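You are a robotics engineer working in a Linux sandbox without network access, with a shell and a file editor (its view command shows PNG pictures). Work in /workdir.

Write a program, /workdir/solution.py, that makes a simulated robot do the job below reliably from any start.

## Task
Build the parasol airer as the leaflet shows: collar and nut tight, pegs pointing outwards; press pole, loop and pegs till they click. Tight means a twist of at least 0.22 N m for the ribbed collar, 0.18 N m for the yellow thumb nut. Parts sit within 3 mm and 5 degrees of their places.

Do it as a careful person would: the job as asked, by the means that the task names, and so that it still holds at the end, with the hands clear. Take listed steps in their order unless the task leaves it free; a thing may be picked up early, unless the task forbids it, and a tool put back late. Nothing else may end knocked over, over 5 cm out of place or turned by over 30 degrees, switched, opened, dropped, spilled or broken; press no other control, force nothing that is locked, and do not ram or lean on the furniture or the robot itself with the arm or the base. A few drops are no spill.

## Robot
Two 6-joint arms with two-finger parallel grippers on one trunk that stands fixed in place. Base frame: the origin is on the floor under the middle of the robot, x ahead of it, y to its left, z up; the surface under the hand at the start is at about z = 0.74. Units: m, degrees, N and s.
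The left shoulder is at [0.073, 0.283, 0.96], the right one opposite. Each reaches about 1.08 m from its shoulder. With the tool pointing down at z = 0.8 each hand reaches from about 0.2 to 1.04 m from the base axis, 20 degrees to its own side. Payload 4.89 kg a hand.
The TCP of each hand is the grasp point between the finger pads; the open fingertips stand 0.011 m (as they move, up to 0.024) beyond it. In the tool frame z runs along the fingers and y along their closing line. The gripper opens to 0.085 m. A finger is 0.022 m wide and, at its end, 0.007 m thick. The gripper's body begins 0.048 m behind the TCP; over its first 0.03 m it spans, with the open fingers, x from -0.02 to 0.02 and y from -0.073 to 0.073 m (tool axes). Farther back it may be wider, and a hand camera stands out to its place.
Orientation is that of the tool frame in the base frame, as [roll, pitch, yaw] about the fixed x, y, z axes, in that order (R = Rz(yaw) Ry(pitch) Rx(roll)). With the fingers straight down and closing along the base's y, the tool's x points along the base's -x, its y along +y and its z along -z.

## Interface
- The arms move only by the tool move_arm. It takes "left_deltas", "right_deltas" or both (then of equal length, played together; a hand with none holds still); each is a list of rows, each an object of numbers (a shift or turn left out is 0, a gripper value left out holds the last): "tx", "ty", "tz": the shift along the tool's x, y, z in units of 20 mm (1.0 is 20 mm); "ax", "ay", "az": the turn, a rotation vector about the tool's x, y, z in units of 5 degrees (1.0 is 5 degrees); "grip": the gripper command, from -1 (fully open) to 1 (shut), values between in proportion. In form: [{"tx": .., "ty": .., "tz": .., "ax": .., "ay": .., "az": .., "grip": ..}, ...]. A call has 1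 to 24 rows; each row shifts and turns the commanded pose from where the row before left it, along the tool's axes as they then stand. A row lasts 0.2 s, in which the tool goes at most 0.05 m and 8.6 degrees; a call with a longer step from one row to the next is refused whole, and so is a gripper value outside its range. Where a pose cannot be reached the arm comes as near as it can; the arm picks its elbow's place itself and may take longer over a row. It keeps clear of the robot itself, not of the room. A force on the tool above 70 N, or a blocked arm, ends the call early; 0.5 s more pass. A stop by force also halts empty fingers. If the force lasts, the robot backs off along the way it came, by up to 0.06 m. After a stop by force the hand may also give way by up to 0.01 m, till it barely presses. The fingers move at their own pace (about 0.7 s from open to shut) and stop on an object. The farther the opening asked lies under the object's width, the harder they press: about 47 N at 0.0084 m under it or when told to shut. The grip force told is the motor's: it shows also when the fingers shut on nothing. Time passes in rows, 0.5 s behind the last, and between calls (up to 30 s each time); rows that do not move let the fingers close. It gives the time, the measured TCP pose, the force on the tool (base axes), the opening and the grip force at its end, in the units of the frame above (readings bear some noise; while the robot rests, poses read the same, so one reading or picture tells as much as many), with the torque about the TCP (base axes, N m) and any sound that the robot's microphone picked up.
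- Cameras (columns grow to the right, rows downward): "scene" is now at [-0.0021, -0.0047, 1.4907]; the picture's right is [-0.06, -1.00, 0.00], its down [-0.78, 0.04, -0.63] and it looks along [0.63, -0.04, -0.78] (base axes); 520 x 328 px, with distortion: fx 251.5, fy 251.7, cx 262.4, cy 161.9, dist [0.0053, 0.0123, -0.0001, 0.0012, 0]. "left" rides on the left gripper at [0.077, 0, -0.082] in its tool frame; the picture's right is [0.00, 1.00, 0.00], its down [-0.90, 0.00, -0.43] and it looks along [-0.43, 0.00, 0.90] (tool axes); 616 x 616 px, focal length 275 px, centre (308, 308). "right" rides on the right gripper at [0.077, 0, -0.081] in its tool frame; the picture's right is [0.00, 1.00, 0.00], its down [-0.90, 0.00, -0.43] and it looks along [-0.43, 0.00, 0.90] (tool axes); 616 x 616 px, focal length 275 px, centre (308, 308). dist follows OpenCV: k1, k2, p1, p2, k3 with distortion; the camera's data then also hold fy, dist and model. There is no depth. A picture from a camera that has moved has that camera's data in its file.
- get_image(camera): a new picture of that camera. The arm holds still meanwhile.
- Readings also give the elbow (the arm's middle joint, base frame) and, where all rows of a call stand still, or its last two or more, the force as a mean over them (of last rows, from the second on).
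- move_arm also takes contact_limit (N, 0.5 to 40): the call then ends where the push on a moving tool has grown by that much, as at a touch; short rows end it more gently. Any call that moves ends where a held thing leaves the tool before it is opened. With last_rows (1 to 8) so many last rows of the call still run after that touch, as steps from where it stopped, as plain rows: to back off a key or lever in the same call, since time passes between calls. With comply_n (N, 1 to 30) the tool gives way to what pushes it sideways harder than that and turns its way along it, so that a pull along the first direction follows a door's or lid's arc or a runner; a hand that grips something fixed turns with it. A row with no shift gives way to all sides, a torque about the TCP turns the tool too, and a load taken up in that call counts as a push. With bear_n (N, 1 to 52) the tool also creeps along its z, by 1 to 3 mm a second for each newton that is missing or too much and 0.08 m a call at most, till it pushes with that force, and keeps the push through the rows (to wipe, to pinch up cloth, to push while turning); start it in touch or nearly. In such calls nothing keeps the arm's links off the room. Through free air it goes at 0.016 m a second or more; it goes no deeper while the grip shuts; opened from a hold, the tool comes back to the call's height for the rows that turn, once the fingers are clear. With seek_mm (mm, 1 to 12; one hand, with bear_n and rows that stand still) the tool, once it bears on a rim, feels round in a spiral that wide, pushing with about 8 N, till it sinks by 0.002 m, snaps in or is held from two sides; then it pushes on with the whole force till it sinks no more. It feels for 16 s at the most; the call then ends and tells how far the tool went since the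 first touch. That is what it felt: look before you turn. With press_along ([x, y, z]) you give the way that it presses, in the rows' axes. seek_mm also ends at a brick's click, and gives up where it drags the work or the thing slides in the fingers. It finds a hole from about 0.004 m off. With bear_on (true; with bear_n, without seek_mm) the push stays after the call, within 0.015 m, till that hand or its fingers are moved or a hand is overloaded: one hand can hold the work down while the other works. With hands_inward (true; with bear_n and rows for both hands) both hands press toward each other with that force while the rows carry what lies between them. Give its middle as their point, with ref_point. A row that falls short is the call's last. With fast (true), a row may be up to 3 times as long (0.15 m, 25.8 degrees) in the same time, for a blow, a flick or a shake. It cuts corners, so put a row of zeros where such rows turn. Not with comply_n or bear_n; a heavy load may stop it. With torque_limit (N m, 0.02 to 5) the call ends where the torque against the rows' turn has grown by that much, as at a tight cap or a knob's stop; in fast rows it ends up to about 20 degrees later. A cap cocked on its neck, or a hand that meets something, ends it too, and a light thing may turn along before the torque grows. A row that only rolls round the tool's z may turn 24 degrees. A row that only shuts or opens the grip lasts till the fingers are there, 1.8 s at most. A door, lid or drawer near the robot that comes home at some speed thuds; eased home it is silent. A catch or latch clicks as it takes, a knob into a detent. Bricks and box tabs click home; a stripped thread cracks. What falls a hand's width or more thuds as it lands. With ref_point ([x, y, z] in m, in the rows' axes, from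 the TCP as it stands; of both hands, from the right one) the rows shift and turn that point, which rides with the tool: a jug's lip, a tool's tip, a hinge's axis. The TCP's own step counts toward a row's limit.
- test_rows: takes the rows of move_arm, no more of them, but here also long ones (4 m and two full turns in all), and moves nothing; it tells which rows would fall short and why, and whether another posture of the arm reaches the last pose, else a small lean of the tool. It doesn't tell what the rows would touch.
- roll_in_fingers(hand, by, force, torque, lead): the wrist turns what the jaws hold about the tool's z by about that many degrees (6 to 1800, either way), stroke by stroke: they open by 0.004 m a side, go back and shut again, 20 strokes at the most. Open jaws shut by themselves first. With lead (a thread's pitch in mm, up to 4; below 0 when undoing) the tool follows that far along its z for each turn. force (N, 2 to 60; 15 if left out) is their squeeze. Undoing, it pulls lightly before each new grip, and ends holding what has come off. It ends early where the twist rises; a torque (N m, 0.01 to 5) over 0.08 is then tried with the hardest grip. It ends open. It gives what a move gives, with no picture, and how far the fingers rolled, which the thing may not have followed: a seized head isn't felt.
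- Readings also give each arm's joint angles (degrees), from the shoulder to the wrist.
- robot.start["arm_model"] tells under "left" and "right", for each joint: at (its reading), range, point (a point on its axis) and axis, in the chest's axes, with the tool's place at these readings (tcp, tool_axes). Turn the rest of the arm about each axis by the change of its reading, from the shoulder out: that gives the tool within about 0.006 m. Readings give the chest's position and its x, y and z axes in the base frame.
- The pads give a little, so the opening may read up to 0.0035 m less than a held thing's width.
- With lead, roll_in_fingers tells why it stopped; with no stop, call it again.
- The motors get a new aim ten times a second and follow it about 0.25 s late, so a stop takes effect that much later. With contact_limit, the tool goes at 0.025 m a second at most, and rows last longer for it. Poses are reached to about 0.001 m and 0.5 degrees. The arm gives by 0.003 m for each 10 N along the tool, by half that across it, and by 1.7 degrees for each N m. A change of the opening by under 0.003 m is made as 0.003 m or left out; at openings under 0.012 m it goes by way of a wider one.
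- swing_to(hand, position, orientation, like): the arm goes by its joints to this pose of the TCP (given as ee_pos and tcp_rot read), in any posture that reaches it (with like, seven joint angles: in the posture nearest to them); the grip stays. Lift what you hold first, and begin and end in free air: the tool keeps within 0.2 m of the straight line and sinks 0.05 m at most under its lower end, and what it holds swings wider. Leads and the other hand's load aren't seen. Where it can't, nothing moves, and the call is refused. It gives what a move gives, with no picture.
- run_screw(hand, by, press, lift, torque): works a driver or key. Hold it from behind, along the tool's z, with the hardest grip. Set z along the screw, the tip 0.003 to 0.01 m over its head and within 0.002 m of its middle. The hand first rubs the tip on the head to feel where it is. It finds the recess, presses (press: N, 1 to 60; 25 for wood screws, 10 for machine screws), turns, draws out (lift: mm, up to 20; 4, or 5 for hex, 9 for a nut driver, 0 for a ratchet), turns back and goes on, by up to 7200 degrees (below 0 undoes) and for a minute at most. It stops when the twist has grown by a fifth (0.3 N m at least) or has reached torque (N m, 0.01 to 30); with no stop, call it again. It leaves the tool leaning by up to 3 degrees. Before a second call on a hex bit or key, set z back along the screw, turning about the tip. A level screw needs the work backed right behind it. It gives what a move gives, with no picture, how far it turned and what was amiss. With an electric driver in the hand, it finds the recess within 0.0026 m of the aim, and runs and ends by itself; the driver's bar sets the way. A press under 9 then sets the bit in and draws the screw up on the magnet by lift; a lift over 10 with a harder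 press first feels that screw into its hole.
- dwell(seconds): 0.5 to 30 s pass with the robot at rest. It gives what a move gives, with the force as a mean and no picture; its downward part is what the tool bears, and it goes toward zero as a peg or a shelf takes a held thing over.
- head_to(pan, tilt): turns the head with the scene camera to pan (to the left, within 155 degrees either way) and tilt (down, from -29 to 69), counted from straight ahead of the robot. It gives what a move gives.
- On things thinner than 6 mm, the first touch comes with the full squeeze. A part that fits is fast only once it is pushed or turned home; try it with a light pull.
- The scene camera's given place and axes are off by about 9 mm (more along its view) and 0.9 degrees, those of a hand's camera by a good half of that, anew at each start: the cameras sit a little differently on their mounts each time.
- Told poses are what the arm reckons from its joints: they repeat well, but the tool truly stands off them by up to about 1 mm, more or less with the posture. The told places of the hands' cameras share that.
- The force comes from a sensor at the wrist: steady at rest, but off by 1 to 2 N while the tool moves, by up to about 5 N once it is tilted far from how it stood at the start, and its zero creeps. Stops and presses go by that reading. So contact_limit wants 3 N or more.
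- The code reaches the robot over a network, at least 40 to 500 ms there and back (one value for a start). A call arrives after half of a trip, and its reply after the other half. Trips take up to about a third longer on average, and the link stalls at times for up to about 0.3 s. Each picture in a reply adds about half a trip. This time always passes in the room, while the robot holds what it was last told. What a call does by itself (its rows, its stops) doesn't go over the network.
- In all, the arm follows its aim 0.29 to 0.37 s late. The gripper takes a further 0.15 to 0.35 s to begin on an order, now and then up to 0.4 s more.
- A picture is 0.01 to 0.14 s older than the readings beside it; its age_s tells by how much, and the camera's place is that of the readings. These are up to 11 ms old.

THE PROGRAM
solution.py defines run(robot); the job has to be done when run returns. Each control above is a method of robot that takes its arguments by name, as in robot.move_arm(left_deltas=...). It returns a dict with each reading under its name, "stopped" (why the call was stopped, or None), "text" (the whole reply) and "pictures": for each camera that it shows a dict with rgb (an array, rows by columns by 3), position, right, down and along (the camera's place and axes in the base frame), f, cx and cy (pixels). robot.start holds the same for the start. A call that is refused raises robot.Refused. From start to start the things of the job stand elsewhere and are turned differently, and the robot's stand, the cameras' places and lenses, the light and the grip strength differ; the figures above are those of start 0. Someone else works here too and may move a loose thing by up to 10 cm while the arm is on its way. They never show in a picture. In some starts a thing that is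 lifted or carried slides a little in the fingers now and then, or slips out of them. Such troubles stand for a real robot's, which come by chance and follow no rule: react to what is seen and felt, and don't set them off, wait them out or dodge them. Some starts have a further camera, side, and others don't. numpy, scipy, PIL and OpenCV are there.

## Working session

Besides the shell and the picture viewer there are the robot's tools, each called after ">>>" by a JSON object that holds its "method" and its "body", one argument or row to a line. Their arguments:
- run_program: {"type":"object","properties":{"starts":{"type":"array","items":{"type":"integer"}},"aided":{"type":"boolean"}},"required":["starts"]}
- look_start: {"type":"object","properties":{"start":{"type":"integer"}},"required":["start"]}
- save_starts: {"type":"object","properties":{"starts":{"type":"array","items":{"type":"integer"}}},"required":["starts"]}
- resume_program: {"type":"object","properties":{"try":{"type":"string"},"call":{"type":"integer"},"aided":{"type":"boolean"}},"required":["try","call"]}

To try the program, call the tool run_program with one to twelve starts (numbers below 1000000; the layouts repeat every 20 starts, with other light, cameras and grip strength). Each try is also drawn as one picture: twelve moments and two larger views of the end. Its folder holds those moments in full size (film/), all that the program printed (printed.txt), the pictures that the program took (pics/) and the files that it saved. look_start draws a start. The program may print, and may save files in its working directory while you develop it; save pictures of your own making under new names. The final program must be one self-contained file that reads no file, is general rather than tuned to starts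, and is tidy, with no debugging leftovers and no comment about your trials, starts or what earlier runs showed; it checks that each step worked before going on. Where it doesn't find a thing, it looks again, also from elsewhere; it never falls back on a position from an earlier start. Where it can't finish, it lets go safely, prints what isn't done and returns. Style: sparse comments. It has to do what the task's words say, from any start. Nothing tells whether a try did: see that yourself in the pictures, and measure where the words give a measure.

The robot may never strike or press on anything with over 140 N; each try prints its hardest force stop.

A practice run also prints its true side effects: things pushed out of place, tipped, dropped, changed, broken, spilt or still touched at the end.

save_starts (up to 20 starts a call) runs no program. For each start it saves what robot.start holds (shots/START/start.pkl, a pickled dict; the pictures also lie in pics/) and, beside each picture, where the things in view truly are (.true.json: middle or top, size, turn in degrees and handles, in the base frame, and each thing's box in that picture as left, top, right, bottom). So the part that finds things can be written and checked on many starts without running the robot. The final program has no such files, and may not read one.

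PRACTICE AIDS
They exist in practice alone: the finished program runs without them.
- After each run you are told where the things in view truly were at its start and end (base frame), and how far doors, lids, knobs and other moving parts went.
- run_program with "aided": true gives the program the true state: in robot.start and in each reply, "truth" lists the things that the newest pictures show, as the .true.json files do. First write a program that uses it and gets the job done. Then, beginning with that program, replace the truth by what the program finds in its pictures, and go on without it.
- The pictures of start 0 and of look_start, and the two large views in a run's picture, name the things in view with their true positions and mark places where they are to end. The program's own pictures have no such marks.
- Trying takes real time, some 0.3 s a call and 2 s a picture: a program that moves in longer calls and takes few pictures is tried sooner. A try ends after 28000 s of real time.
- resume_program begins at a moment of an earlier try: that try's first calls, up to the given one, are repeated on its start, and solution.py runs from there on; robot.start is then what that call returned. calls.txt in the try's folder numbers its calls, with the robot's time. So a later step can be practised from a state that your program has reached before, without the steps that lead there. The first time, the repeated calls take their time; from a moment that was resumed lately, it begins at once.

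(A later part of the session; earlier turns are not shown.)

```bash
cd /workdir/dev; cat m7_survey.py
```

```text
from m6_move import *


# ---------------------------------------------------------------- getting to know the table

LEVEL = 0.749
KIT = dict(peg=6, arm=6, dish=1, hub=1, disc=1, nut=1, gasket=1, collar=1, loop=1, pole=1)
ROUND_VIEWS = ((0, 3), (-75, 28), (-145, 26), (0, 30), (75, 28), (145, 26))
CLOSE_VIEWS = ((0, 3), (-40, 32), (-115, 30), (115, 30), (40, 32), (0, 30), (-75, 40), (75, 40))
SEARCH_SPOTS = ((-0.05, 0.26, 0.1), (-0.05, 0, 0.26), (-0.05, -0.26, 0.1), (-0.05, -0.55, 0.1), (0.1, 0.3, 0.1), (0.1, -0.3, 0.1))


class Survey(Rig):
    def look_round(self):
        """Both hands' views of the board from all sides, and where each hand's views put the board."""
        picture = self.robot.start['pictures']['scene']
        for _ in range(3):
            rough = find_board(View(picture, frame(camera_axes(picture), picture['position'])), LEVEL)[1]
            views = {hand: [] for hand in self.hands}
            for yaw, slant in ROUND_VIEWS:
                goals = {h: looking_at(h, apply(rough, (-0.03, h.side * 0.23, 0)), 0.32, yaw, slant) for h in self.hands}
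                self.play({h: self.track(h, [goals[h]], 0.09, 22) for h in self.hands}, fast=True)
                for hand in self.hands:
                    views[hand].append(self.snap(hand))
            places = [self.correct(hand, views[hand], rough) for hand in self.hands]
            distance, degrees = apart(*places)
            if distance < 0.008 and degrees < 2:
                return views, places
            for hand in self.hands:
                hand.mount = hand.told
                self.line(hand, pointing_down((0.55, 0.5 * hand.side, LEVEL + 0.35)), step=0.04)
            picture = self.robot.get_image(camera='scene')['pictures']['scene']
        raise Trouble('the board with the parts is not to be seen')

    def survey(self):
        """Finds the board, corrects both hand cameras, and finds the parts."""
        views, places = self.look_round()
        origin = self.left.arm.between(*places)[0](0.5)
        self.board = Thing('board', origin)
        for hand, place in zip(self.hands, places):
            hand.offset = origin[:3, 3] - place[:3, 3]
            hand.pose, hand.aim = shift(hand.offset) @ hand.pose, shift(hand.offset) @ hand.aim
            for view in views[hand]:
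                view.pose = origin @ inv(place) @ view.pose
                view.grey = grey_of(view, self.board)
        self.built, self.fixed = [Thing('foot', origin)], [Thing('racks', origin)]
        both = views[self.left] + views[self.right]
        self.fixed.append(find_leaflet(both, self.board, self.things()))
        for kind, count in KIT.items():
            side = dict(peg=1, arm=1, pole=0).get(kind, -1)
            low, high = origin[:3, 3] + [(-0.27, -0.47 if side < 0 else -0.13, -0.014), (0.2, 0.47 if side > 0 else 0.13, 0.1)]
            self.loose += find(views[self.left if side > 0 else self.right] if side else both, kind, count, low, high, self.things(), self.board)

    def correct(self, hand, views, rough):
        """Corrects a hand camera's mount from its views; returns where they put the board."""
        pads = Thing('pads', np.eye(4), pad_edges(hand.gap))
        mean = dict(views[0].picture, rgb=np.uint8(np.mean([v.rgb for v in views], 0)))
        mount = place_on_fingers(mean, hand.mount, pads)
        for view in views:
            view.pose = view.pose @ inv(hand.mount) @ mount
        foot = fit(views, Thing('foot', rough), slack((20, 20, 3), 0.01), searches=4)
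        board = fit(views, Thing('board', foot.pose), slack((4, 4, 2), (0.01, 0.01, 3)), [foot], pivot=foot.middle, searches=3)
        change, move = calibrate(views, View(mean, mount), pads, [Thing(kind, board.pose) for kind in ('foot', 'racks', 'board')])
        hand.mount = mount @ change
        return move @ board.pose

    def views_of(self, point, rounds, distance=0.25, enough=5):
        """Pictures of a point from those of these sides (yaw, slant) that the nearer hand can get to."""
        hand = self.left if point[1] > 0 else self.right
        self.make_room(hand, looking_at(hand, point, distance, 0, 0))
        room, views = self.room(hand), []
        for yaw, slant in rounds:
            poses = (looking_at(hand, point, distance + more, yaw, slant) for more in (0, 0.05, 0.1, 0.15))
            goal = next((T for T in poses if room.clearance(hand, T, OPEN) > 0.015 and T[2, 3] > self.board.pose[2, 3] + 0.1), None)
            if goal is not None and len(views) < enough:
                with contextlib.suppress(Trouble):
                    self.travel(hand, goal, OPEN, room)
                    views.append(self.snap(hand))
        return views

    def missing(self, kind):
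        return KIT[kind] - sum(t.kind == kind for t in self.built + [t for t in self.loose if is_sure(t)])

    def look_again(self, point, height=0.1):
        """Looks closely at a part of the table: checks what is known there, and finds what is not."""
        point = np.array([*point[:2], self.board.pose[2, 3]])
        offset = self.random.uniform(-15, 15)
        views = self.views_of(point, [(yaw + offset, slant) for yaw, slant in CLOSE_VIEWS])
        if len(views) < 3:
            return
        low, high = point - (0.2, 0.2, 0.014), point + (0.2, 0.2, height)
        self.follow_airer(views)
        for thing in [t for t in self.loose if np.all(np.abs(t.middle - point)[:2] < 0.17)]:
            others = self.things(thing)
            seen = settle(views, thing, others, 1.2, 3, limit=400)
            if seen.seen > 60 and (not is_sure(seen) or (seen.kind in REVERSED and seen.merit < 0.46)):
                seen = polish(views, seen, others, point[2])
            seen = levelled(views, seen, others, point[2])
            log('again', thing.kind, rel(self, seen.pose), '%.2f -> %.2f seen %.0f moved %.1f' % (thing.merit, seen.merit, seen.seen, 1000 * apart(seen.pose, thing.pose)[0]))
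            if seen.seen > 60 or not is_sure(thing):
                self.loose.remove(thing)
                self.loose += [seen] if is_sure(seen) else []
        for kind in KIT:
            count = self.missing(kind)
            if count > 0:
                doubtful = [t for t in self.loose if t.kind == kind and not is_sure(t)]
                found = find(views, kind, count, low, high, self.things(), self.board)
                log('found', kind, [rel(self, t.pose) + ' %.2f' % t.merit for t in found])
                self.loose = [t for t in self.loose if t not in doubtful] + sorted(doubtful + found, key=lambda t: -t.merit)[:count]
        draw(self, 'again', views[0], [t for t in self.loose if norm(t.middle - point) < 0.25], size=880)

    def search(self, kinds):
        """Goes over the table until the parts of these kinds have all been seen well."""
        for x, y, height in SEARCH_SPOTS:
            if any(self.missing(kind) > 0 for kind in kinds):
                self.look_again(apply(self.board.pose, (x, y, 0)), height)

    def follow_airer(self, views):
        """Finds the airer anew if it does not stand where it stood."""
        airer = self.built[0].carrying(self.built)
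        seen = best_fit(views, airer, slack((3, 3, 0.1), (0.01, 0.01, 5 if len(self.built) > 7 else 0.5)), self.fixed, limit=120)
        log('airer', difference(airer.pose, seen.pose, self.board.pose, airer.middle), '%.2f %.0f' % (seen.support, seen.seen))
        if seen.seen > 300 and seen.support < 0.3:
            starts = [airer.at(shift(x, y, 0) @ airer.pose) for x, y in itertools.product(np.arange(-0.1, 0.11, 0.025), repeat=2)]
            best = max((fit(views[:2], t, slack((10, 10, 0.1), (0.01, 0.01, 6)), searches=3, limit=40) for t in starts), key=lambda t: t.support)
            best = best_fit(views, best, slack((2, 2, 0.1), (0.01, 0.01, 8)), self.fixed, limit=120)
            log('airer moved?', difference(airer.pose, best.pose, self.board.pose, airer.middle), '%.2f' % best.support)
            seen = best if best.support > seen.support + 0.08 else seen
        distance, degrees = apart(seen.pose, airer.pose)
        if seen.seen > 1000 and seen.support > 0.3 and (distance > 0.0035 or degrees > 2):
            self.move_built(seen.pose @ inv(airer.pose), self.built)

    def move_built(self, move, things):
        for thing in things:
            thing.pose = move @ thing.pose
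```

```bash
cd /workdir/runs/049_start108; ls | head; head -40 calls.txt | cut -c1-200; ls pics | head -40; cat pics/003_left.json; cat printed.txt | head; cd /workdir/dev; cat ld.py t_pole.py; cat mk.sh final.py
```

```text
calls.txt
film
film.png
pics
printed.txt
solution.py
1 2.1 s move_arm
2 2.2 s get_image
3 2.4 s get_image
4 4.7 s move_arm
5 4.8 s get_image
6 5.0 s get_image
7 7.0 s move_arm
8 7.1 s get_image
9 7.3 s get_image
10 10.2 s move_arm
11 10.3 s get_image
12 10.5 s get_image
13 12.5 s move_arm
14 12.7 s get_image
15 12.9 s get_image
16 14.9 s move_arm
17 15.0 s get_image
18 15.2 s get_image
19 48.0 s move_arm
20 50.9 s move_arm
21 51.0 s get_image
22 52.8 s move_arm
23 53.0 s get_image
24 55.2 s move_arm
25 55.3 s get_image
26 59.2 s move_arm
27 59.3 s get_image
28 61.6 s move_arm
29 61.7 s get_image
30 93.9 s move_arm
31 94.9 s swing_to
32 95.0 s get_image
33 96.9 s move_arm
34 97.0 s get_image
35 99.3 s move_arm
36 99.4 s get_image
37 103.3 s move_arm
38 103.4 s get_image
39 105.7 s move_arm
40 105.8 s get_image
000_left.json
000_left.png
000_right.json
000_right.png
000_scene.json
000_scene.png
002_left.json
002_left.png
003_right.json
003_right.png
005_left.json
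005_left.png
006_right.json
006_right.png
009_left.json
009_left.png
010_right.json
010_right.png
012_left.json
012_left.png
013_right.json
013_right.png
016_left.json
016_left.png
017_right.json
017_right.png
019_left.json
019_left.png
020_right.json
020_right.png
024_left.json
024_left.png
026_left.json
026_left.png
029_left.json
029_left.png
031_left.json
031_left.png
034_left.json
034_left.png
Hitch: the dish is not where it was
Hitch: no pole is to be seen
Hitch: no pole is to be seen
Hitch: no pole is to be seen
Not done: pole (1 of 1)
Not done: hub (1 of 1)
Not done: arm (6 of 6)
Not done: disc (1 of 1)
Not done: nut (1 of 1)
Not done: loop (1 of 1)
import os,sys,glob; os.environ['OMP_NUM_THREADS']='1'; os.environ['OPENBLAS_NUM_THREADS']='1'
exec(compile(open('/workdir/solution.py').read(),'solution.py','exec'),globals())
def V(run,name): return fetch(sorted(glob.glob('/workdir/runs/%s*/v_*%s*.pkl'%(run,name)))[0])
def montage(ims,path='/workdir/pics/a.png',cols=4):
    h,w=ims[0].shape[:2]; ims=list(ims)+[np.zeros_like(ims[0])]*(-len(ims)%cols if len(ims)>cols else 0); cols=min(cols,len(ims))
    cv2.imwrite(path,np.vstack([np.hstack(ims[k:k+cols]) for k in range(0,len(ims),cols)])[...,::-1])
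from ld import *
import json; from PIL import Image
LOG[0]=sys.stdout
job,n=fetch('/workdir/runs/030_start63/ck_050.pkl'); upgrade(job)
def views(run,calls,name):
    out=[]; hand=getattr(job,name)
    for c in calls:
        f=glob.glob('/workdir/runs/%s*/pics/%03d_%s.json'%(run,c,name))[0]; p=json.load(open(f)); p['rgb']=np.array(Image.open(f[:-4]+'png').convert('RGB'))
        R=camera_axes(p)@hand.told[:3,:3].T; hand.pose=frame(R,np.array(p['position'])-R@hand.told[:3,3]+hand.offset); hand.gap=OPEN
        v=View(p,hand.pose@hand.mount,hand.body()[:1]); v.grey=grey_of(v,job.board); out.append(v)
    return out
if __name__=='__main__':
    print(sorted(os.path.basename(f) for f in glob.glob('/workdir/runs/042*/pics/1[23]*.json')))
    vs=views('042',[int(os.path.basename(f)[:3]) for f in sorted(glob.glob("/workdir/runs/042*/pics/1[456]*right.json"))[:5]],'right')
    B=job.board.pose
    known=job.fixed+job.built[:2]+[t for t in job.loose if t.kind in('hub','disc','nut','loop')]+[Thing('collar',B@shift(-.05,-.261,0))]
    pole=Thing('pole',B@frame(Rotation.from_euler('xyz',(88.6,13.5,-14.9),degrees=True).as_matrix(),(-.0868,-.1473,.0137)))
    t=polish(vs,settle(vs,pole,known,1.2,3,limit=400),known,B[2,3]); print(rel(job,t.pose),t.merit)
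    point=apply(B,(-.1,-.25,0)); low,high=point-(.2,.2,.014),point+(.2,.2,.1)
    vol=Volume(vs,'metal',low,high,known,job.board)
    for g in guesses(vol,'pole',B[2,3],np.random.default_rng(1),10):
        t=settle(vs,g,known); print(rel(job,g.pose),'%.2f'%g.fill,rel(job,t.pose),'%.2f'%t.merit)
    print([(rel(job,t.pose),t.merit) for t in find(vs,'pole',1,low,high,known,job.board)])
    montage([cv2.resize(v.rgb//np.uint8(1+2*off_table(v,job.board))[...,None]+np.uint8(off_table(v,job.board)[...,None]*[0,0,90]),(300,300)) for v in vs[:4]])
#!/bin/bash
# usage: mk.sh extra1.py extra2.py ...  -> solution.py from all m*.py modules plus the extras
cd /workdir/dev
for f in m[1-9]_*.py mA_*.py mB_*.py mC_*.py "$@"; do [ -f $f ] && grep -v -E '^from (m[0-9A-Z]|x_)[a-z_0-9]* import' $f; done > ../solution.py
python3 -m py_compile ../solution.py
#!/usr/bin/env python3
"""final.py [out]: the tidy build"""
import ast,glob,re,sys,os
os.chdir('/workdir/dev')
src=''.join(''.join(l for l in open(f) if not re.match(r'from (m[0-9A-Z]|x_)\w* import',l)) for f in sorted(glob.glob('m[1-9A-C]_*.py'))+['z_run.py'])
def dev(e):
    if isinstance(e,ast.Call): return isinstance(e.func,ast.Name) and e.func.id in('log','draw','checkpoint')
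    if isinstance(e,ast.IfExp): return dev(e.body)
    if isinstance(e,ast.Tuple): return all(map(dev,e.elts))
drop=set()
for n in ast.walk(ast.parse(src)):
    if isinstance(n,ast.Expr) and dev(n.value): drop|=set(range(n.lineno-1,n.end_lineno))
src=''.join(l for k,l in enumerate(src.splitlines(True)) if k not in drop)
src=re.sub(r'\n{4,}','\n\n\n',src)
tree=ast.parse(src); out=sys.argv[1] if sys.argv[1:] else '/workdir/solution.py'; open(out,'w').write(src)
names=[n.id for n in ast.walk(tree) if isinstance(n,ast.Name)]+[n.attr for n in ast.walk(tree) if isinstance(n,ast.Attribute)]
import builtins,collections
C=collections.Counter(names); G={}; exec(compile(src,out,'exec'),G)
print('lines',src.count('\n'),'longest',max(map(len,src.split('\n'))))
print('unused:',[n.name for n in ast.walk(tree) if isinstance(n,(ast.FunctionDef,ast.ClassDef)) and not C[n.name] and not n.name.startswith('__')],[k for k in G if k.isupper() and C[k]<2])
local={n.id for n in ast.walk(tree) if isinstance(n,ast.Name) and isinstance(n.ctx,ast.Store)}|{n.arg for n in ast.walk(tree) if isinstance(n,ast.arg)}|{n.name for n in ast.walk(tree) if isinstance(n,(ast.FunctionDef,ast.ExceptHandler))}
print('undefined:',{n.id for n in ast.walk(tree) if isinstance(n,ast.Name)}-set(G)-local-set(dir(builtins)))cat: pics/003_left.json: No such file or directory
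```

```bash
cd /workdir/dev; cat m4_see.py; cat m6_move.py
```

```text
from m3_parts import *


# ---------------------------------------------------------------- pictures

class Thing:
    """A shape at a pose; its riders are things that move with it, in its own axes."""

    def __init__(self, kind, pose, shape=None, riders=()):
        self.kind, self.pose, self.shape, self.riders = kind, pose, shape or SHAPES[kind], riders
        self.support = self.seen = self.merit = 0.0
        self.grasps, self.covered, self.home = None, {}, True

    @property
    def middle(self):
        return apply(self.pose, self.shape.middle)

    def at(self, pose):
        return Thing(self.kind, pose, self.shape, self.riders)

    def carrying(self, things):
        return Thing(self.kind, self.pose, self.shape, [t.at(inv(self.pose) @ t.pose) for t in things if t is not self])

    def distance(self, P):
        return self.shape.distance(apply(inv(self.pose), P))


def ramp(v, low, high):
    return np.clip((v - low) / (high - low), 0, 1)


def camera_axes(picture):
    u, _, vt = np.linalg.svd(np.column_stack([picture['right'], picture['down'], picture['along']]))
    return u @ vt


class View:
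    """A picture, the pose that it was taken from, and the robot's own parts that stood in it."""

    def __init__(self, picture, pose, blockers=()):
        self.rgb, self.f = np.ascontiguousarray(picture['rgb']), picture['f']
        self.centre = np.array([picture['cx'], picture['cy']]) - 0.5
        self.pose, self.blockers = pose, list(blockers)
        self.maps, self.grey = {}, None

    @property
    def eye(self):
        return self.pose[:3, 3]

    def moved_to(self, pose, blockers):
        """The same picture, as if all that it shows had been carried along with the camera."""
        view = copy.copy(self)
        view.pose, view.blockers = pose, [t.at(pose @ inv(self.pose) @ t.pose) for t in [*self.blockers, *blockers]]
        return view

    def project(self, P):
        q = (P - self.eye) @ self.pose[:3, :3]
        return q[..., :2] / np.maximum(q[..., 2:], 0.005) * self.f + self.centre

    def shows(self, P, blockers=()):
        uv = self.project(P)
        seen = np.all((uv > 4) & (uv < np.array(self.rgb.shape[1::-1]) - 5), 1) & ((P - self.eye) @ self.pose[:3, 2] > 0.03)
        if not seen.any():
            return seen
        middle = P[seen].mean(0)
        spread, ray = norm(P[seen] - middle).max(), middle - self.eye
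        for thing in [*self.blockers, *blockers]:
            to = thing.middle - self.eye
            if norm(to - np.clip(to @ ray / (ray @ ray), 0, 1) * ray) < thing.shape.radius + spread:
                back = inv(thing.pose)
                seen[seen] = ~thing.shape.hides(apply(back, P[seen]), apply(back, self.eye), thing.shape.shrink)
        return seen

    def covered(self, things, grow=1):
        mask = np.zeros(self.rgb.shape[:2], np.uint8)
        for thing in things:
            for corners in thing.shape.corners:
                P = apply(thing.pose, corners)
                if np.max((P - self.eye) @ self.pose[:3, 2]) > 0.01:
                    cv2.fillConvexPoly(mask, cv2.convexHull(np.int32(np.clip(self.project(P), -9000, 9000) + 0.5)), 1)
        return cv2.dilate(mask, np.ones((2 * grow + 1,) * 2, np.uint8)) > 0

    def onto(self, image, z, x0, y0, size, cell, border=0):
        """The image as it falls on a level plane; rows run along x, columns along y."""
        R = self.pose[:3, :3].T
        K = np.array([[self.f, 0, self.centre[0]], [0, self.f, self.centre[1]], [0, 0, 1]])
        H = K @ np.column_stack([R[:, 1] * cell, R[:, 0] * cell, R @ ([x0, y0, z] - self.eye)])
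        return cv2.warpPerspective(image, H, size[::-1], flags=cv2.INTER_LINEAR | cv2.WARP_INVERSE_MAP, borderValue=border)


def sample(image, uv):
    uv = uv.astype(np.float32)
    return cv2.remap(image, uv[..., 0], uv[..., 1], cv2.INTER_LINEAR, borderMode=cv2.BORDER_REPLICATE).astype(np.float32)


# ---------------------------------------------------------------- fitting shapes to edges

STEP = 0.7


def probe(view, thing, blockers, spread, pivot, limit, near=np.inf):
    """Edge strength across the thing's outline in a view, and how each sample moves with the thing's pose."""
    eye = apply(inv(thing.pose), view.eye)
    P, along, out = thing.shape.contour(eye)
    keep = np.flatnonzero(norm(apply(thing.pose, P) - pivot) < near)
    keep = keep[view.shows(apply(thing.pose, P[keep]), blockers)]
    stride = len(keep) // (2 * limit) + 1
    keep = keep[::stride]
    keep = keep[~thing.shape.hides(P[keep], eye)]
    R = thing.pose[:3, :3].T
    P, along, out = apply(thing.pose, P[keep]), along[keep] @ R, out[keep] @ R
    uv = view.project(P)
    d = view.project(P + 1e-4 * along) - uv
    depth = (P - view.eye) @ view.pose[:3, 2]
    weight = np.minimum(norm(d) * depth / (1e-4 * view.f), 1) * np.where(norm(out) > 0, 1, 0.4) * stride
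    d = unit(d)
    n = d @ [[0, 1], [-1, 0]]
    n *= np.where(np.sum((view.project(P + 1e-4 * out) - uv) * n, 1) < 0, -1, 1)[:, None]
    G = np.column_stack([n * view.f, -np.sum(n * (uv - view.centre), 1)]) @ view.pose[:3, :3].T / depth[:, None]
    J = np.column_stack([G, np.cross(P - pivot, G)]) @ spread
    return view, uv, n, d, J, weight, norm(out) > 0


def edge_peaks(probed, half, colour):
    view, uv, n, d, _, _, outline = probed
    line = uv[:, None] + n[:, None] * (STEP * np.arange(-half - 2, half + 3))[:, None]
    a, b, c = (sample(view.rgb, line + k * d[:, None]) for k in (-1.2, 0, 1.2))
    mean = (a + b + c) / 3
    across = norm(mean[:, 2:] - mean[:, :-2])
    lo, mid, hi = across[:, :-2], across[:, 1:-1], across[:, 2:]
    clean = np.maximum(mid - 0.6 * norm(c - a)[:, 2:-2] - 3, 0)
    strength = clean / (clean + 14) * ((mid > lo) & (mid >= hi))
    if colour:
        inside = sample(colour_map(view, colour), line[:, 2:-2] - 1.6 * n[:, None]) / 255
        strength *= np.where(outline[:, None], 0.3 + 0.7 * inside, 1)
    place = STEP * (np.arange(-half, half + 1) + 0.5 * np.clip((lo - hi) / np.minimum(lo - 2 * mid + hi, -1e-6), -1, 1))
    return strength, place


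def slack(mm, degrees, basis=np.eye(4)):
    """A pose's uncertainty: shifts and turns, each one number or three along the axes of basis."""
    return np.kron(np.eye(2), basis[:3, :3]) * np.r_[np.ones(3) * mm * MM, np.radians(np.ones(3) * degrees)]


def displaced(v, pivot):
    return shift(v[:3]) @ about(frame(rotvec(v[3:])), pivot)


def fit(views, thing, spread, blockers=(), colour=None, pivot=None, searches=2, limit=250, near=np.inf):
    """The thing, moved within its uncertainty until its edges (those near the pivot) lie on those in the views."""
    pivot = thing.middle if pivot is None else pivot
    random = np.random.default_rng(0)
    x, width = np.zeros(6), np.ones(6)
    for stage in range(searches + 2):
        pose = displaced(spread @ x, pivot) @ thing.pose
        group = [thing.at(pose)] + [t.at(pose @ t.pose) for t in thing.riders]
        probes = [probe(view, t, [*blockers, *(o for o in group if o is not t)], spread, pivot + spread[:3] @ x, limit, near)
                  for view in views for t in group if norm(t.middle - pivot) < near + t.shape.radius]
        probes = [p for p in probes if len(p[1]) > 3]
        if not probes:
            return thing.at(thing.pose)
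        J, weight = (np.concatenate([p[k] for p in probes]) for k in (4, 5))
        doubt = np.sqrt(np.mean(np.sum((J * width) ** 2, 1)))
        half = int(np.clip(2.6 * doubt / STEP, 5, 60)) if stage < searches else 4
        strength, place = map(np.vstack, zip(*(edge_peaks(p, half, colour) for p in probes)))
        if stage < searches:
            few = slice(None, None, len(J) // 300 + 1)
            x, width = x + shake(strength[few], J[few] / STEP, weight[few], x, width, random), width * 0.4
        else:
            dx = np.zeros(6)
            for scale in (1.4, 0.9, 0.6):
                miss = place - (J @ dx)[:, None]
                best = np.arange(len(J)), np.argmax(strength / (1 + (miss / scale) ** 2), 1)
                w = weight * strength[best] / (1 + (miss[best] / scale) ** 2) ** 2 * min(1, 150 / weight.sum())
                dx += np.linalg.solve(J.T @ (J * w[:, None]) + np.eye(6), J.T @ (w * miss[best]) - x - dx)
            x = x + dx
    found = thing.at(displaced(spread @ x, pivot) @ thing.pose)
    found.seen = weight.sum()
    found.support = np.sum(weight * strength[best] * np.exp(-0.5 * (miss[best] / 0.8) ** 2)) / found.seen
    return found


def best_fit(views, thing, spread, blockers=(), pivot=None, margin=0.02, **options):
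    """As fit, but also from starts well off to all sides; those have to fit better by a margin."""
    pivot = thing.middle if pivot is None else pivot
    best = fit(views, thing, 0.5 * spread, blockers, pivot=pivot, **options)
    worth = best.support + margin
    for x in np.vstack([np.zeros(6), 2 * np.eye(6), -2 * np.eye(6)]):
        start = thing.at(displaced(spread @ x, pivot) @ thing.pose)
        if not x.any() or norm(apply(start.pose, thing.shape.hull) - apply(thing.pose, thing.shape.hull)).max() > 1.5 * MM:
            found = fit(views, start, spread, blockers, pivot=pivot, **options)
            if found.support * min(1, found.seen / max(0.7 * best.seen, 1)) > worth:
                best, worth = found, found.support
    return best


def clearly_better(found, other):
    return found if found.support > other.support + 0.1 and found.seen > 0.6 * other.seen else other


def shake(strength, J, weight, x, width, random):
    """A random search for the small change of pose that puts most samples on edges."""
    half = strength.shape[1] // 2
    mean, cov = np.zeros(6), np.diag(width)
    start = np.arange(len(J))[:, None] * strength.shape[1]
    for _ in range(5):
        blur = np.clip(0.7 * np.sqrt(np.mean(np.sum((J @ cov) ** 2, 1))), 1.5, 6)
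        span = np.arange(-int(blur), int(blur) + 1)
        soft = ndimage.grey_dilation(strength, structure=-0.8 * (span[None] / blur) ** 2) * weight[:, None]
        tries = mean + np.vstack([np.zeros(6), random.standard_normal((250, 6)) @ cov.T])
        at = np.clip(J @ tries.T + half + 0.5, 0, 2 * half).astype(int)
        score = soft.ravel()[start + at].sum(0) / weight.sum() - 0.003 * np.sum((tries + x) ** 2, 1)
        order = np.argsort(-score)[:16]
        mean = tries[order[:4]].mean(0)
        cov = np.linalg.cholesky(np.cov(tries[order].T) + 0.08 * cov @ cov.T)
    return tries[order[0]]


def place_on_fingers(picture, mount, pads):
    """The camera's mount, shifted so that the finger pads lie where the picture shows them."""
    view = View(picture, mount)
    tries = [fit([view], pads.at(shift(k * 8 * MM * mount[:3, 2])), slack((4, 4, 5), 0.01, mount), searches=3) for k in (-1, 0, 1)]
    return inv(max(tries, key=lambda t: t.support).pose) @ mount


def calibrate(views, own, pads, fixtures):
    """The change of a camera's mount and the move of the fixtures that make all its views agree; own is in tool axes."""
    poses, centre = [v.pose for v in (own, *views)], fixtures[0].pose[:3, 3]
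    x, prior = np.zeros(10), np.eye(10) * 0.01 ** -2
    for scale in (4, 3, 2, 1.5, 1, 1, 0.7, 0.7, None):
        change, move = frame(rotvec(x[3:6]), x[:3]), shift(x[6:9]) @ about(frame(rotvec(Z * x[9])), centre)
        for view, pose in zip((own, *views), poses):
            view.pose = pose @ change
        if scale is None:
            return change, move
        H, g, things = prior.copy(), -prior @ x, [t.at(move @ t.pose) for t in fixtures]
        for view, thing in [(own, pads), *itertools.product(views, things)]:
            fixed = view is not own
            probed = probe(view, thing, [t for t in things if fixed and t is not thing], np.eye(6), view.eye, 600)
            if len(probed[1]) > 3:
                strength, place = edge_peaks(probed, int(3 * scale) + 3, None)
                best = np.arange(len(place)), np.argmax(strength / (1 + (place / scale) ** 2), 1)
                w = probed[5] * strength[best] / (1 + (place[best] / scale) ** 2) ** 2 * (1 if fixed else 12)
                (G, spin), R = np.split(probed[4], 2, 1), view.pose[:3, :3]
                J = np.column_stack([-G @ R, -spin @ R, G * fixed, (spin + np.cross(view.eye - centre, G))[:, 2] * fixed])
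                H, g = H + J.T @ (J * w[:, None]), g + J.T @ (w * place[best])
        x += np.linalg.solve(H, g)


# ---------------------------------------------------------------- colours

def grey_of(view, board):
    """The colour of the grey board in this picture."""
    P = apply(board.pose, board.shape.points[board.shape.skin[:, 5] > 0.9])
    P = P[view.shows(P)]
    if len(P) > 200:
        pixels = sample(view.rgb, view.project(P)[None])[0]
        level = pixels.mean(1)
        pixels = pixels[(np.ptp(pixels, axis=1) < 0.45 * level) & (level > 60) & (level < 225) & (pixels[:, 0] < 1.15 * pixels[:, 2])]
        if len(pixels) > 100:
            return np.median(pixels, 0)
    return np.array([150.0, 152.0, 160.0])


def colour_map(view, colour):
    """How surely each pixel has this colour, from 0 to 255."""
    if colour not in view.maps:
        raw = cv2.GaussianBlur(view.rgb, (0, 0), 0.6).astype(np.float32)
        gain = np.float32(1 / view.grey)
        clipped = ramp(raw.min(2, keepdims=True), 215, 250)
        r, g, b = cv2.split(raw * (gain * (1 - clipped) + gain.mean() * clipped))
        level = (r + g + b) / 3
        scale = np.maximum(level, 0.45)
        pink = ramp(((r + b) / 2 - g) / scale, 0.015, 0.06) * ramp((r - g) / scale, 0.02, 0.08) * ramp(level, 0.2, 0.3)
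        pale = ramp(-np.abs((r - b) / scale - 0.06), -0.24, -0.15) * (1 - pink)
        if colour == 'pink':
            sure = pink
        elif colour == 'blue':
            sure = ramp((b - r) / scale, 0.13, 0.25) * ramp((g - r) / scale, 0.05, 0.15)
        elif colour == 'yellow':
            sure = ramp((g - b) / scale - np.maximum(r - g, 0) / scale, 0.22, 0.4)
        elif colour == 'black':
            sure = ramp(-level, -0.5, -0.35)
        elif colour == 'white':
            ground = cv2.blur(cv2.morphologyEx(cv2.blur(level, (3, 3)), cv2.MORPH_OPEN, np.ones((27, 27), np.uint8)), (9, 9))
            sure = pale * ramp(level / np.clip(ground, 0.62, 1.1), 1.1, 1.3)
        else:
            ground = cv2.medianBlur(np.uint8(np.clip(level * 100, 0, 255)), 61) / np.float32(100)
            sure = pale * ramp(np.abs(level / np.maximum(ground, 0.5) - 1), 0.08, 0.25)
        view.maps[colour] = np.uint8(255 * sure)
    return view.maps[colour]
from m5_find import *


# ---------------------------------------------------------------- moving the hands

class Trouble(Exception):
    """A step did not work out; it may be tried again."""
    weight = 1


class Missing(Trouble):
    weight = 4


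class Hand:
    CHAIN = np.vstack([np.linspace(*np.eye(6)[k:k + 2], n) for k, n in enumerate((4, 4, 5, 12, 12))])
    RADII = np.repeat((0.048, 0.058, 0.06, 0.058, 0.07), (4, 4, 5, 12, 12))

    def __init__(self, start, name):
< truncated lines 311-328 >
...d', T, CAMERA_HOUSING)]

    def held(self, T=None):
        return [self.load.at((self.pose if T is None else T) @ self.load.pose)] if self.load else []

    def links(self, T):
        """Balls (x, y, z, radius) that cover the arm from the wrist to the shoulder, and the arm's leeway."""
        q = self.arm.solve(T)
        balls = self.CHAIN @ [apply(T, -0.16 * Z), q['w'], q['p5'], q['p4'], q['elbow'], self.arm.shoulder]
        tool = apply(T, [(0, 0, 0), (0, 0, -0.06), (0.03, 0, -0.12)])
        folded = np.min(norm(balls[13:, None] - tool) - self.RADII[13:, None])
        return np.column_stack([balls, self.RADII]), min(q['leeway'], 470 * (folded - 0.07))


class Room:
    """What a hand has to keep clear of."""
    FAR, GRID = 0.02, (280, 440, 130)
    BERTH = dict(leaflet=0.004, hand=0.004)

    def __init__(self, things, board, balls=np.zeros((0, 4))):
        self.board, self.balls = board, balls
        parts = [lifted(apply(t.pose, t.shape.points), self.BERTH.get(t.kind, 0)) for t in things]
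        self.points = np.float32(np.vstack(parts + [lifted(apply(board.pose, BOARD_EDGE), 0)]))
        self.tree, self.columns = cKDTree(self.points[::5, :3]), self.points[np.argsort(self.points[:, 1])].T.copy()
        self.filled = np.zeros(self.GRID, bool)
        self.filled.flat[self.cells(self.points[:, :3])] = True
        self.filled[[0, -1]] = self.filled[:, [0, -1]] = self.filled[..., -1] = False

    def cells(self, P):
        cells = ((P - np.float32(self.board.pose[:3, 3] - (0.35, 0.55, 0.02))) * 400).astype(np.int32)
        return np.ravel_multi_index(cells.T, self.GRID, mode='clip')

    def surely_blocks(self, T, gap):
        """A quick first test of a gripper's pose."""
        body = gripper(gap)
        if self.floor(apply(T, body.hull)) < 0.5 * MM:
            return True
        inside = np.vstack([body.points[::3] - 2 * MM * body.skin[::3, 3:], CAMERA_HOUSING.points[::3]])
        return self.filled.ravel()[self.cells(apply(T, inside))].any()

    def floor(self, P):
        local = apply(inv(self.board.pose), P)
        over = self.board.shape.distance(local * [1, 1, 0]) < 0.002
        return np.min(local[:, 2] + np.where(over, 0, 9 * MM))

    def around(self, thing):
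        """The points near a thing, in its own axes, and the berth that each wants."""
        corners, back = apply(thing.pose, thing.shape.hull), np.float32(inv(thing.pose))
        low, high = np.float32(corners.min(0) - self.FAR), np.float32(corners.max(0) + self.FAR)
        x, y, z, _ = near = self.columns[:, slice(*np.searchsorted(self.columns[1], (low[1], high[1])))]
        near = near[:, (x > low[0]) & (x < high[0]) & (z > low[2]) & (z < high[2])]
        P = back[:3, :3] @ near[:3] + back[:3, 3:]
        inside = np.all((P > thing.shape.hull.min(0)[:, None] - self.FAR) & (P < thing.shape.hull.max(0)[:, None] + self.FAR), 0)
        return P[:, inside].T, near[3, inside]

    def gap_to(self, thing):
        least = min(self.FAR, self.floor(apply(thing.pose, thing.shape.hull)))
        if np.all(self.tree.query(apply(thing.pose, thing.shape.centres), distance_upper_bound=0.3)[0] > thing.shape.radii + 0.035):
            return least
        P, berth = self.around(thing)
        if thing.kind == 'hand':
            berth = berth + 3 * MM * (P[:, 2] < -0.03)
        return np.min(thing.shape.distance(P) - berth, initial=least)

    def clearance(self, hand, T, gap, least_leeway=LEEWAY):
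        balls, leeway = hand.links(T)
        if leeway < least_leeway:
            return -1
        least = min(np.min(self.tree.query(balls[:, :3], distance_upper_bound=0.12)[0] - balls[:, 3]),
                    np.min(balls[:, 2] - balls[:, 3]) - self.board.pose[2, 3]) - 0.008
        own = np.vstack([balls, lifted(apply(T, [(0, 0, -0.02), (0, 0, -0.07), (0.05, 0, -0.1), (0, 0, -0.12)]), 0.06)])
        least = np.min(norm(own[:, None, :3] - self.balls[:, :3]) - own[:, None, 3] - self.balls[:, 3] - 0.015, initial=least)
        for thing in hand.body(T, gap):
            if least > -0.004:
                least = min(least, self.gap_to(thing))
        return least


class Route:
    """Finds free ways for a hand at an opening, with what it holds."""

    def __init__(self, hand, room, gap, load):
        self.hand, self.room, self.gap, self.load = hand, room, gap, load
        self.ends, self.known, self.berth, self.leeway = [], {}, 0.008, LEEWAY
        self.random = np.random.default_rng(0)

    def gaps(self, T):
        return np.array([self.room.clearance(self.hand, T, self.gap, self.leeway),
                         self.room.gap_to(self.load.at(T @ self.load.pose)) if self.load else Room.FAR])

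    def free(self, A, B):
        """Whether the straight way is free; near its ends a way may be as tight as they are."""
        key = A.tobytes(), B.tobytes(), self.berth
            pose, length, degrees = self.hand.arm.between(A, B)
            s, span, free = 0, max(length + 0.15 * np.radians(degrees), 1e-6), True
            while free and s < 1:
                T = pose(s)
                need = np.min([np.maximum(at, -0.004) - 0.001 + 15 * self.berth * norm(T[:3, 3] - E[:3, 3]) for E, at in self.ends], 0)
                gaps = self.gaps(T)
                free, s = np.all(gaps >= np.minimum(need, self.berth)), s + max(gaps.min(), 0.004) / span
            self.known[key] = free

    def raised(self, T, z, back=0.0):
        T = T @ shift(0, 0, -back)
        return shift(0, 0, max(0, z - T[2, 3])) @ T

    def way_out(self, T):
        """Poses from T on, the last of them with open air above it."""
        sky, paths = self.room.board.pose[2, 3] + 0.3, [[T]]
        if self.free(T, self.raised(T, sky)):
            return [T]
        for _ in range(260):
            path = paths[int(len(paths) * self.random.random() ** 0.4)]
            A, size = path[-1], self.random.choice([0.006, 0.015, 0.03])
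            step = size * (self.random.normal(size=3) * [1, 1, 0.5] + 0.5 * Z - self.random.random() * A[:3, 2])
            B = shift(step) @ A @ frame(rotvec(self.random.normal(size=3) * size * self.random.choice([0, 5])))
            if self.free(A, B):
                paths.append(path + [B])
                if self.free(B, self.raised(B, sky)):
                    return paths[-1]
        return None

    def cost(self, way):
        """A way's length; with a load, ways high up near the board's edge count as much longer."""
        P = apply(inv(self.room.board.pose), np.array(way)[:, :3, 3])
        edge = np.maximum(-0.12 - P[:, 0], 0) + np.maximum(np.abs(P[:, 1]) - 0.31, 0)
        return np.sum(norm(np.diff(P, axis=0)) + 0.02) + (60 * edge @ P[:, 2] if self.load else 0)

    def way_over(self, start, goal):
        ways = [[]]
        for z, back in itertools.product(min(start[2, 3], goal[2, 3]) + np.arange(0.03, 0.46, 0.035), (0, 0.05)):
            a, b = self.raised(start, z, back), self.raised(goal, z, back)
            ways += [[a], [b], [a, b], [a, pointing_down((a[:3, 3] + b[:3, 3]) / 2), b]]
            for _ in range(3):
                middle = self.hand.arm.between(a, b)[0](self.random.uniform(0.2, 0.8))
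                middle = shift(self.random.uniform([-0.2, -0.2, 0], [0.1, 0.2, 0.05])) @ middle
                ways += [[a, middle, b], [middle, b]] if self.load else [[a, middle, b]]
        for way in sorted(([start, *way, goal] for way in ways), key=self.cost):
            if all(self.free(a, b) for a, b in zip(way, way[1:])):
                return way
        return None

    def set_ends(self, *poses):
        self.leeway = min(LEEWAY, *(self.hand.links(T)[1] - 1 for T in poses))
        self.ends = [(T, self.gaps(T)) for T in poses]

    def leads_out(self, T):
        self.set_ends(T)
        self.berth = 0.004
        return self.way_out(T)

    def find(self, start, goal):
        """Waypoints from start to goal, or None."""
        if self.hand.links(goal)[1] < 1.5:
            return None
        self.set_ends(start, goal)
        if self.free(start, goal):
            return [goal]
        for self.berth in (0.008, 0.004, 0.004):
            out = self.way_out(start)
            back = out and self.way_out(goal)
            over = back and self.way_over(out[-1], back[-1])
            if over:
                way, k = out[:-1] + over + back[-2::-1], 0
                while k < len(way) - 2:
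                    far = next(j for j in range(len(way) - 1, k, -1) if self.free(way[k], way[j]) or j == k + 1)
                    way, k = way[:k + 1] + way[far:], k + 1
                return way[1:]
        log('no route', [e[1] for e in self.ends], pr(start), pr(goal))
        return None


class Rig:
    """The robot's two hands and what they know of the table."""

    def __init__(self, robot):
        self.robot = robot
        self.left, self.right = self.hands = [Hand(robot.start, name) for name in ('left', 'right')]
        self.board, self.fixed, self.loose, self.built = None, [], [], []
        self.clicked, self.spot, self.failed, self.cleared, self.checked = False, None, [], [], set()
        self.random = np.random.default_rng(0)

    def other(self, hand):
        return self.right if hand is self.left else self.left

    def things(self, *without):
        return [t for t in self.fixed + self.built + self.loose if t not in without]

    def room(self, hand):
        other = self.other(hand)
        return Room(self.things() + other.body() + other.held(), self.board, other.links(other.pose)[0])

    def call(self, control, **arguments):
        try:
            reply = getattr(self.robot, control)(**arguments)
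        except self.robot.Refused as refusal:
            raise Trouble(f'{control} was refused: {refusal}')
        for hand in self.hands:
            hand.read(reply)
        self.clicked |= 'snap' in reply['text']
        for hand in self.hands:
            if hand.load and control == 'move_arm' and (hand.gap < MM or f'{hand.name} hand): the held thing left' in reply['text']):
                self.spot = hand.held()[0].middle
                for each in self.hands:
                    self.rest(each)
                raise Trouble(f'the {hand.load.kind} slipped in the fingers')
        return reply

    def play(self, tracks, gap=None, **options):
        """Runs the hands through lists of poses; returns the last reply."""
        count = max(map(len, tracks.values()))
        for k in range(0, count, 24):
            rows = {}
            for hand, poses in tracks.items():
                part = (poses + poses[-1:] * count)[k:min(k + 24, count)]
                rows[hand.name + '_deltas'], hand.aim = rows_along(hand.aim, part), part[-1]
                if gap is not None and k == 0:
                    rows[hand.name + '_deltas'][0]['grip'] = float(np.clip(1 - 2 * gap / OPEN, -1, 1))
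            reply = self.call('move_arm', **rows, **options)
            if reply['stopped'] or 'bear_n' in options or 'out of reach' in reply['text']:
                for hand in tracks:
                    self.rest(hand)
                break
        return reply

    def rest(self, hand, T=None):
        """Makes the pose that a hand has, or one close by, its commanded one."""
        T = hand.pose if T is None else T
        self.call('swing_to', hand=hand.name, position=(T[:3, 3] - hand.offset).tolist(), like=hand.joints,
                  orientation=Rotation.from_matrix(T[:3, :3]).as_euler('xyz', degrees=True).tolist())
        hand.aim = T

    def track(self, hand, waypoints, step, degrees):
        poses, A = [], hand.aim if apart(hand.aim, hand.pose)[0] < 0.002 else hand.pose
        for B in waypoints:
            pose, length, spin = hand.arm.between(A, B)
            poses += [pose(s) for s in eased(max(length / step, spin / degrees))]
            A = B
        return poses

    def line(self, hand, *waypoints, step=0.02, gap=None, **options):
        return self.play({hand: self.track(hand, waypoints, step, 8)}, gap, **options)

    def grip(self, hand, gap):
        return self.play({hand: [hand.aim]}, gap)

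    def travel(self, hand, goal, gap=None, room=None):
        """Takes a hand to a pose by a free way; its fingers close before it leaves, or open once it is there."""
        if gap is not None and gap < hand.gap - 0.002:
            self.grip(hand, gap)
        route = Route(hand, room or self.room(hand), hand.gap, hand.load)
        way = route.find(hand.aim, goal)
        if way is None:
            if not hand.load and hand.aim[2, 3] < self.board.pose[2, 3] + 0.3 and not route.leads_out(hand.aim):
                self.line(hand, hand.aim @ shift(0, 0, -0.04), step=0.008, contact_limit=8)
            raise Trouble(f'no free way for the {hand.name} hand')
        step, degrees = (0.045, 13) if hand.load else (0.07, 20)
        reply = self.play({hand: self.track(hand, way, step, degrees)}, fast=True)
        distance, degrees = apart(hand.pose, goal)
        if not reply['stopped'] and (distance > 0.0015 or degrees > 0.9) and distance < 0.008 and degrees < 4:
            self.rest(hand, goal)
            distance, degrees = apart(hand.pose, goal)
        if reply['stopped'] or distance > 0.004 or degrees > 4:
            self.rest(hand)
            raise Trouble(f'the {hand.name} hand did not arrive')
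        if gap is not None and gap > hand.gap + 0.002:
            self.grip(hand, gap)

    def make_room(self, hand, *poses):
        """Parks the other hand as far out as these poses of a hand need."""
        idle = self.other(hand)
        parked = idle.side * (idle.aim[1, 3] - self.board.pose[1, 3])
        for out in (0.42, 0.52, 0.62, 0.7):
            goal = pointing_down(apply(self.board.pose, (-0.1, idle.side * out, 0.27)))
            room = Room(idle.body(goal), self.board, idle.links(goal)[0])
            if out > parked - 0.02 and not any(-1 < room.clearance(hand, shift(0, 0, z) @ T, OPEN) < 0.019
                                               for T in (hand.aim, *poses) for z in (0.07, 0.14, 0.22)):
                break
        if apart(idle.aim, goal)[0] > 0.01:
            self.travel(idle, goal)

    def snap(self, hand):
        reply = self.robot.get_image(camera=hand.name)
        picture = reply['pictures'][hand.name]
        self.clicked |= 'snap' in reply['text']
        tool = frame(camera_axes(picture) @ hand.told[:3, :3].T, hand.pose[:3, 3])
        view = View(picture, tool @ hand.mount, hand.body()[:1] + self.other(hand).body())
        view.picture = picture
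        if self.board:
            view.grey = grey_of(view, self.board)
        return view


def looking_at(hand, point, distance, yaw, slant):
    """The tool pose that puts the camera at a distance from a point, slant degrees off the vertical."""
    T = pointing_down((0, 0, 0), yaw, slant - 13.5)
    return shift(point + distance * apply(turn(Z, yaw) @ turn(Y, -slant), Z) - apply(T, hand.mount[:3, 3])) @ T
```

```bash
cd /workdir/dev; sed -n 15,40p m6_move.py; ls ../shots | tr '\n' ' '; cat ../runs/049_start108/pics/002_left.json; cat z_run.py; cat mC_job.py
```

```text
class Hand:
    CHAIN = np.vstack([np.linspace(*np.eye(6)[k:k + 2], n) for k, n in enumerate((4, 4, 5, 12, 12))])
    RADII = np.repeat((0.048, 0.058, 0.06, 0.058, 0.07), (4, 4, 5, 12, 12))

    def __init__(self, start, name):
        self.name, self.side = name, 1 if name == 'left' else -1
        self.arm = Kinematics(start['arm_model'][name], np.array(start['chest position']))
        self.offset, self.load = np.zeros(3), None
        self.read(start)
        self.aim = self.pose
        picture = start['pictures'][name]
        self.told = self.mount = inv(self.pose) @ frame(camera_axes(picture), picture['position'])

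    def read(self, reply):
        R = Rotation.from_euler('xyz', reply[self.name + '_tcp_rot'], degrees=True).as_matrix()
        self.pose = frame(R, reply[self.name + '_ee_pos'] + self.offset)
        self.gap, self.squeeze = reply[self.name + '_finger_gap'], reply[self.name + '_grip_force']
        self.joints = list(map(float, reply[self.name + '_joint angles']))
        self.force, self.moment = np.array(reply[self.name + '_ft_force']), np.array(reply[self.name + '_moment'])

    def body(self, T=None, gap=None):
        T = self.pose if T is None else T
        return [Thing('hand', T, gripper(self.gap if gap is None else gap)), Thing('hand', T, CAMERA_HOUSING)]

    def held(self, T=None):
        return [self.load.at((self.pose if T is None else T) @ self.load.pose)] if self.load else []
0 1 10 11 12 13 14 15 16 17 18 19 2 3 4 5 6 7 8 9 {"position": [0.6883, 0.2447, 1.0682], "right": [-0.0, 1.0, -0.0017], "down": [0.9656, 0.0005, 0.26], "along": [0.26, -0.0016, -0.9656], "f": 274.8, "cx": 308.0, "cy": 308.0, "age_s": 0.028}

def run(robot):
    job = Job(robot)
    try:
        job.survey()
    except Trouble as trouble:
        print(f'Nothing is done: {trouble}')
        return
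    job.build()
    job.leave()
from mB_build import *


# ---------------------------------------------------------------- the job

ORDER = ('dish', 'gasket', 'collar', 'pole', 'hub', 'arm', 'disc', 'nut', 'loop', 'peg')
MOST_ASIDES = 32


class Job(Airer):
    def __init__(self, robot):
        super().__init__(robot)
        self.asides, self.troubled = 0, False

    def canopy(self, kind):
        """The arms, or the pegs, as they will stand in the end."""
        seat = JOINTS['arm'].seat @ (JOINTS['peg'].seat if kind == 'peg' else np.eye(4))
        return [Thing(kind, self.fitted('hub')[0].pose @ turn(Z, spin) @ seat) for spin in range(0, 360, 60)]

    def will_be_covered(self, thing, kind):
        """Whether the arms, or the pegs, will make a loose part harder to take."""
        if kind not in thing.covered:
            gone = [t for t in self.loose if ORDER.index(t.kind) <= ORDER.index(thing.kind)]
            thing.covered[kind] = (norm((thing.middle - self.built[0].middle)[:2]) < 0.33 and
                                   self.hardship(thing, self.canopy(kind), gone) > min(self.hardship(thing, [], gone) + 0.6, 5))
        return thing.covered[kind]

    def is_low(self, thing):
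        return apply(inv(self.board.pose) @ thing.pose, thing.shape.hull)[:, 2].min() < 0.02

    def nudge(self, thing, limit=np.inf, without=()):
        """Pushes a thing to where it is easier to take; says whether it did."""
        touch = self.is_low(thing) and self.asides < MOST_ASIDES and self.pushing(thing, limit, without)
        if touch:
            self.asides += 1
            self.push(*touch)
            self.look_again(thing.middle)
        return bool(touch)

    def carry_out(self, holds):
        """Fits a part or lays it aside, unless its grasp is so poor that a push is better."""
        pick = holds[0]
        if pick.cost > 2.4 and pick.grasp not in FITTING[pick.part.kind] and self.nudge(pick.part, pick.cost - 0.7):
            return
        if isinstance(holds[-1].part, Place):
            self.add(holds)
        else:
            self.asides += 1
            self.cleared.append(pick.part.middle)
            self.lay_down(self.fetch(holds))
            self.look_again(self.spot)

    def untangle(self, thing):
        """Pulls a thing out from among those that touch it, or else pushes them all along; says whether it did."""
        tangled, spot = self.neighbours(thing, 0.004), thing.middle
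        holds = tangled and self.aside(thing, tangled)
        touch = tangled and not holds and self.pushing(thing, np.inf, self.loose, tangled)
        if holds:
            self.pick(holds[0])
            self.loose = [t for t in self.loose if t not in tangled]
            self.lay_down(holds[1])
            self.look_again(self.spot)
        elif touch:
            self.push(*touch)
            for other in tangled:
                other.pose = shift(thing.middle - spot) @ other.pose
        else:
            return False
        self.asides += 1
        self.look_again(spot if holds else thing.middle)
        return True

    def remove(self, thing, kind, depth=2):
        """Fits a loose thing if its turn has come, else lays it aside, clears its way or pushes it out; says whether it did."""
        holds = (thing.kind == kind and self.plan([thing], self.places(kind))) or (self.asides < MOST_ASIDES and self.aside(thing))
        if holds:
            self.carry_out(holds)
            return True
        return self.asides < MOST_ASIDES and (
            (depth > 0 and any(self.remove(other, kind, depth - 1) for other in self.blockers(thing)))
            or self.nudge(thing, without=self.loose)
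            or (depth > 0 and self.is_low(thing)
                and (any(self.remove(other, kind, 0) for other in self.neighbours(thing, 0.05)[:3]) or self.untangle(thing))))

    def adopt(self, things):
        """Counts one of the things as fitted if it is seen to sit in a free place; says whether one does."""
        for thing, place in itertools.product(things, self.places(things[0].kind)):
            off = (thing.pose - place.pose)[:3, 3]
            sideways, height = dict(peg=(11, 7.5), gasket=(1.5, 27)).get(thing.kind, (3, min(JOINTS[thing.kind].on, 8)))
            if norm(off[:2]) < sideways * MM and abs(off[2]) < height * MM and apart(thing.pose, place.pose)[1] < 9:
                self.loose.remove(thing)
                self.count_in(Thing(thing.kind, shift(off * Z) @ place.pose if thing.kind in THREADS else place.pose), False)
                return True
        return False

    def step(self, kind):
        """Fits one part of a kind, or moves one thing to that end."""
        if not any(t.kind == kind and is_sure(t) for t in self.loose):
            self.search([kind])
        things = [t for t in self.loose if t.kind == kind]
        things = [t for t in things if is_sure(t)] or things
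        if not things:
            raise Missing(f'no {kind} is to be seen')
        if self.adopt(things):
            return
        if KIT[kind] > 1 and self.asides < MOST_ASIDES / 2:
            urgent = [t for t in self.loose if self.will_be_covered(t, kind)]
            urgent.sort(key=lambda t: (t.kind == kind, norm(t.middle - self.built[0].middle)))
            log('urgent', [(t.kind, v1(t.middle - self.board.pose[:3, 3], 1000, 0)) for t in urgent])
            if any(self.remove(thing, kind) for thing in urgent):
                return
        holds = self.plan(things, self.places(kind))
        if holds:
            self.carry_out(holds)
        elif not any(self.remove(thing, kind) for thing in things):
            self.spot = things[0].middle
            raise Trouble(f'there is no way to take the {kind}')

    def check_arms(self):
        seen = self.see_arms()
        for arm in self.fitted('arm'):
            if arm not in seen:
                self.confirm(arm)

    def work(self):
        """Does the next piece of the job; says whether there was one."""
        for kind in ORDER:
            for thing in [t for t in self.fitted(kind) if not t.home]:
                self.send_home(thing)
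                return True
            if len(self.fitted(kind)) < KIT[kind]:
                self.checked.discard(kind)
                self.step(kind)
                return True
            if kind in ('arm', 'nut', 'peg') and kind not in self.checked:
                self.check_arms() if kind == 'arm' else self.straighten_arms()
                self.checked.add(kind)
                return True
        return False

    def recover(self):
        for spot in self.free_hands():
            if spot is not None:
                self.look_again(spot, 0.26 if norm((spot - self.built[0].middle)[:2]) < 0.2 else 0.1)
        self.search([kind for kind in KIT if KIT[kind] > sum(t.kind == kind for t in self.built + self.loose)])

    def build(self):
        troubles, best = 0, 0
        with contextlib.suppress(Trouble):
            self.search(('arm', 'peg'))
        while troubles < 12:
            try:
                checkpoint(self, '%03d' % self.robot.n)
                if self.troubled:
                    self.recover()
                    self.troubled = False
                if not self.work():
                    return
            except Exception as trouble:
                print(f'Hitch: {trouble}')
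                log('TROUBLE', repr(trouble), '' if isinstance(trouble, Trouble) else traceback.format_exc()[-700:])
                self.troubled, done = True, sum(t.home for t in self.built)
                troubles, best = getattr(trouble, 'weight', 1) + (0 if done > best else troubles), max(best, done)

    def leave(self):
        for tidy in (self.free_hands, lambda: self.make_room(self.left), lambda: self.make_room(self.right)):
            with contextlib.suppress(Trouble):
                tidy()
        for kind in ORDER:
            short = KIT[kind] - sum(t.home for t in self.fitted(kind))
            if short:
                print(f'Not done: {kind} ({short} of {KIT[kind]})')
```

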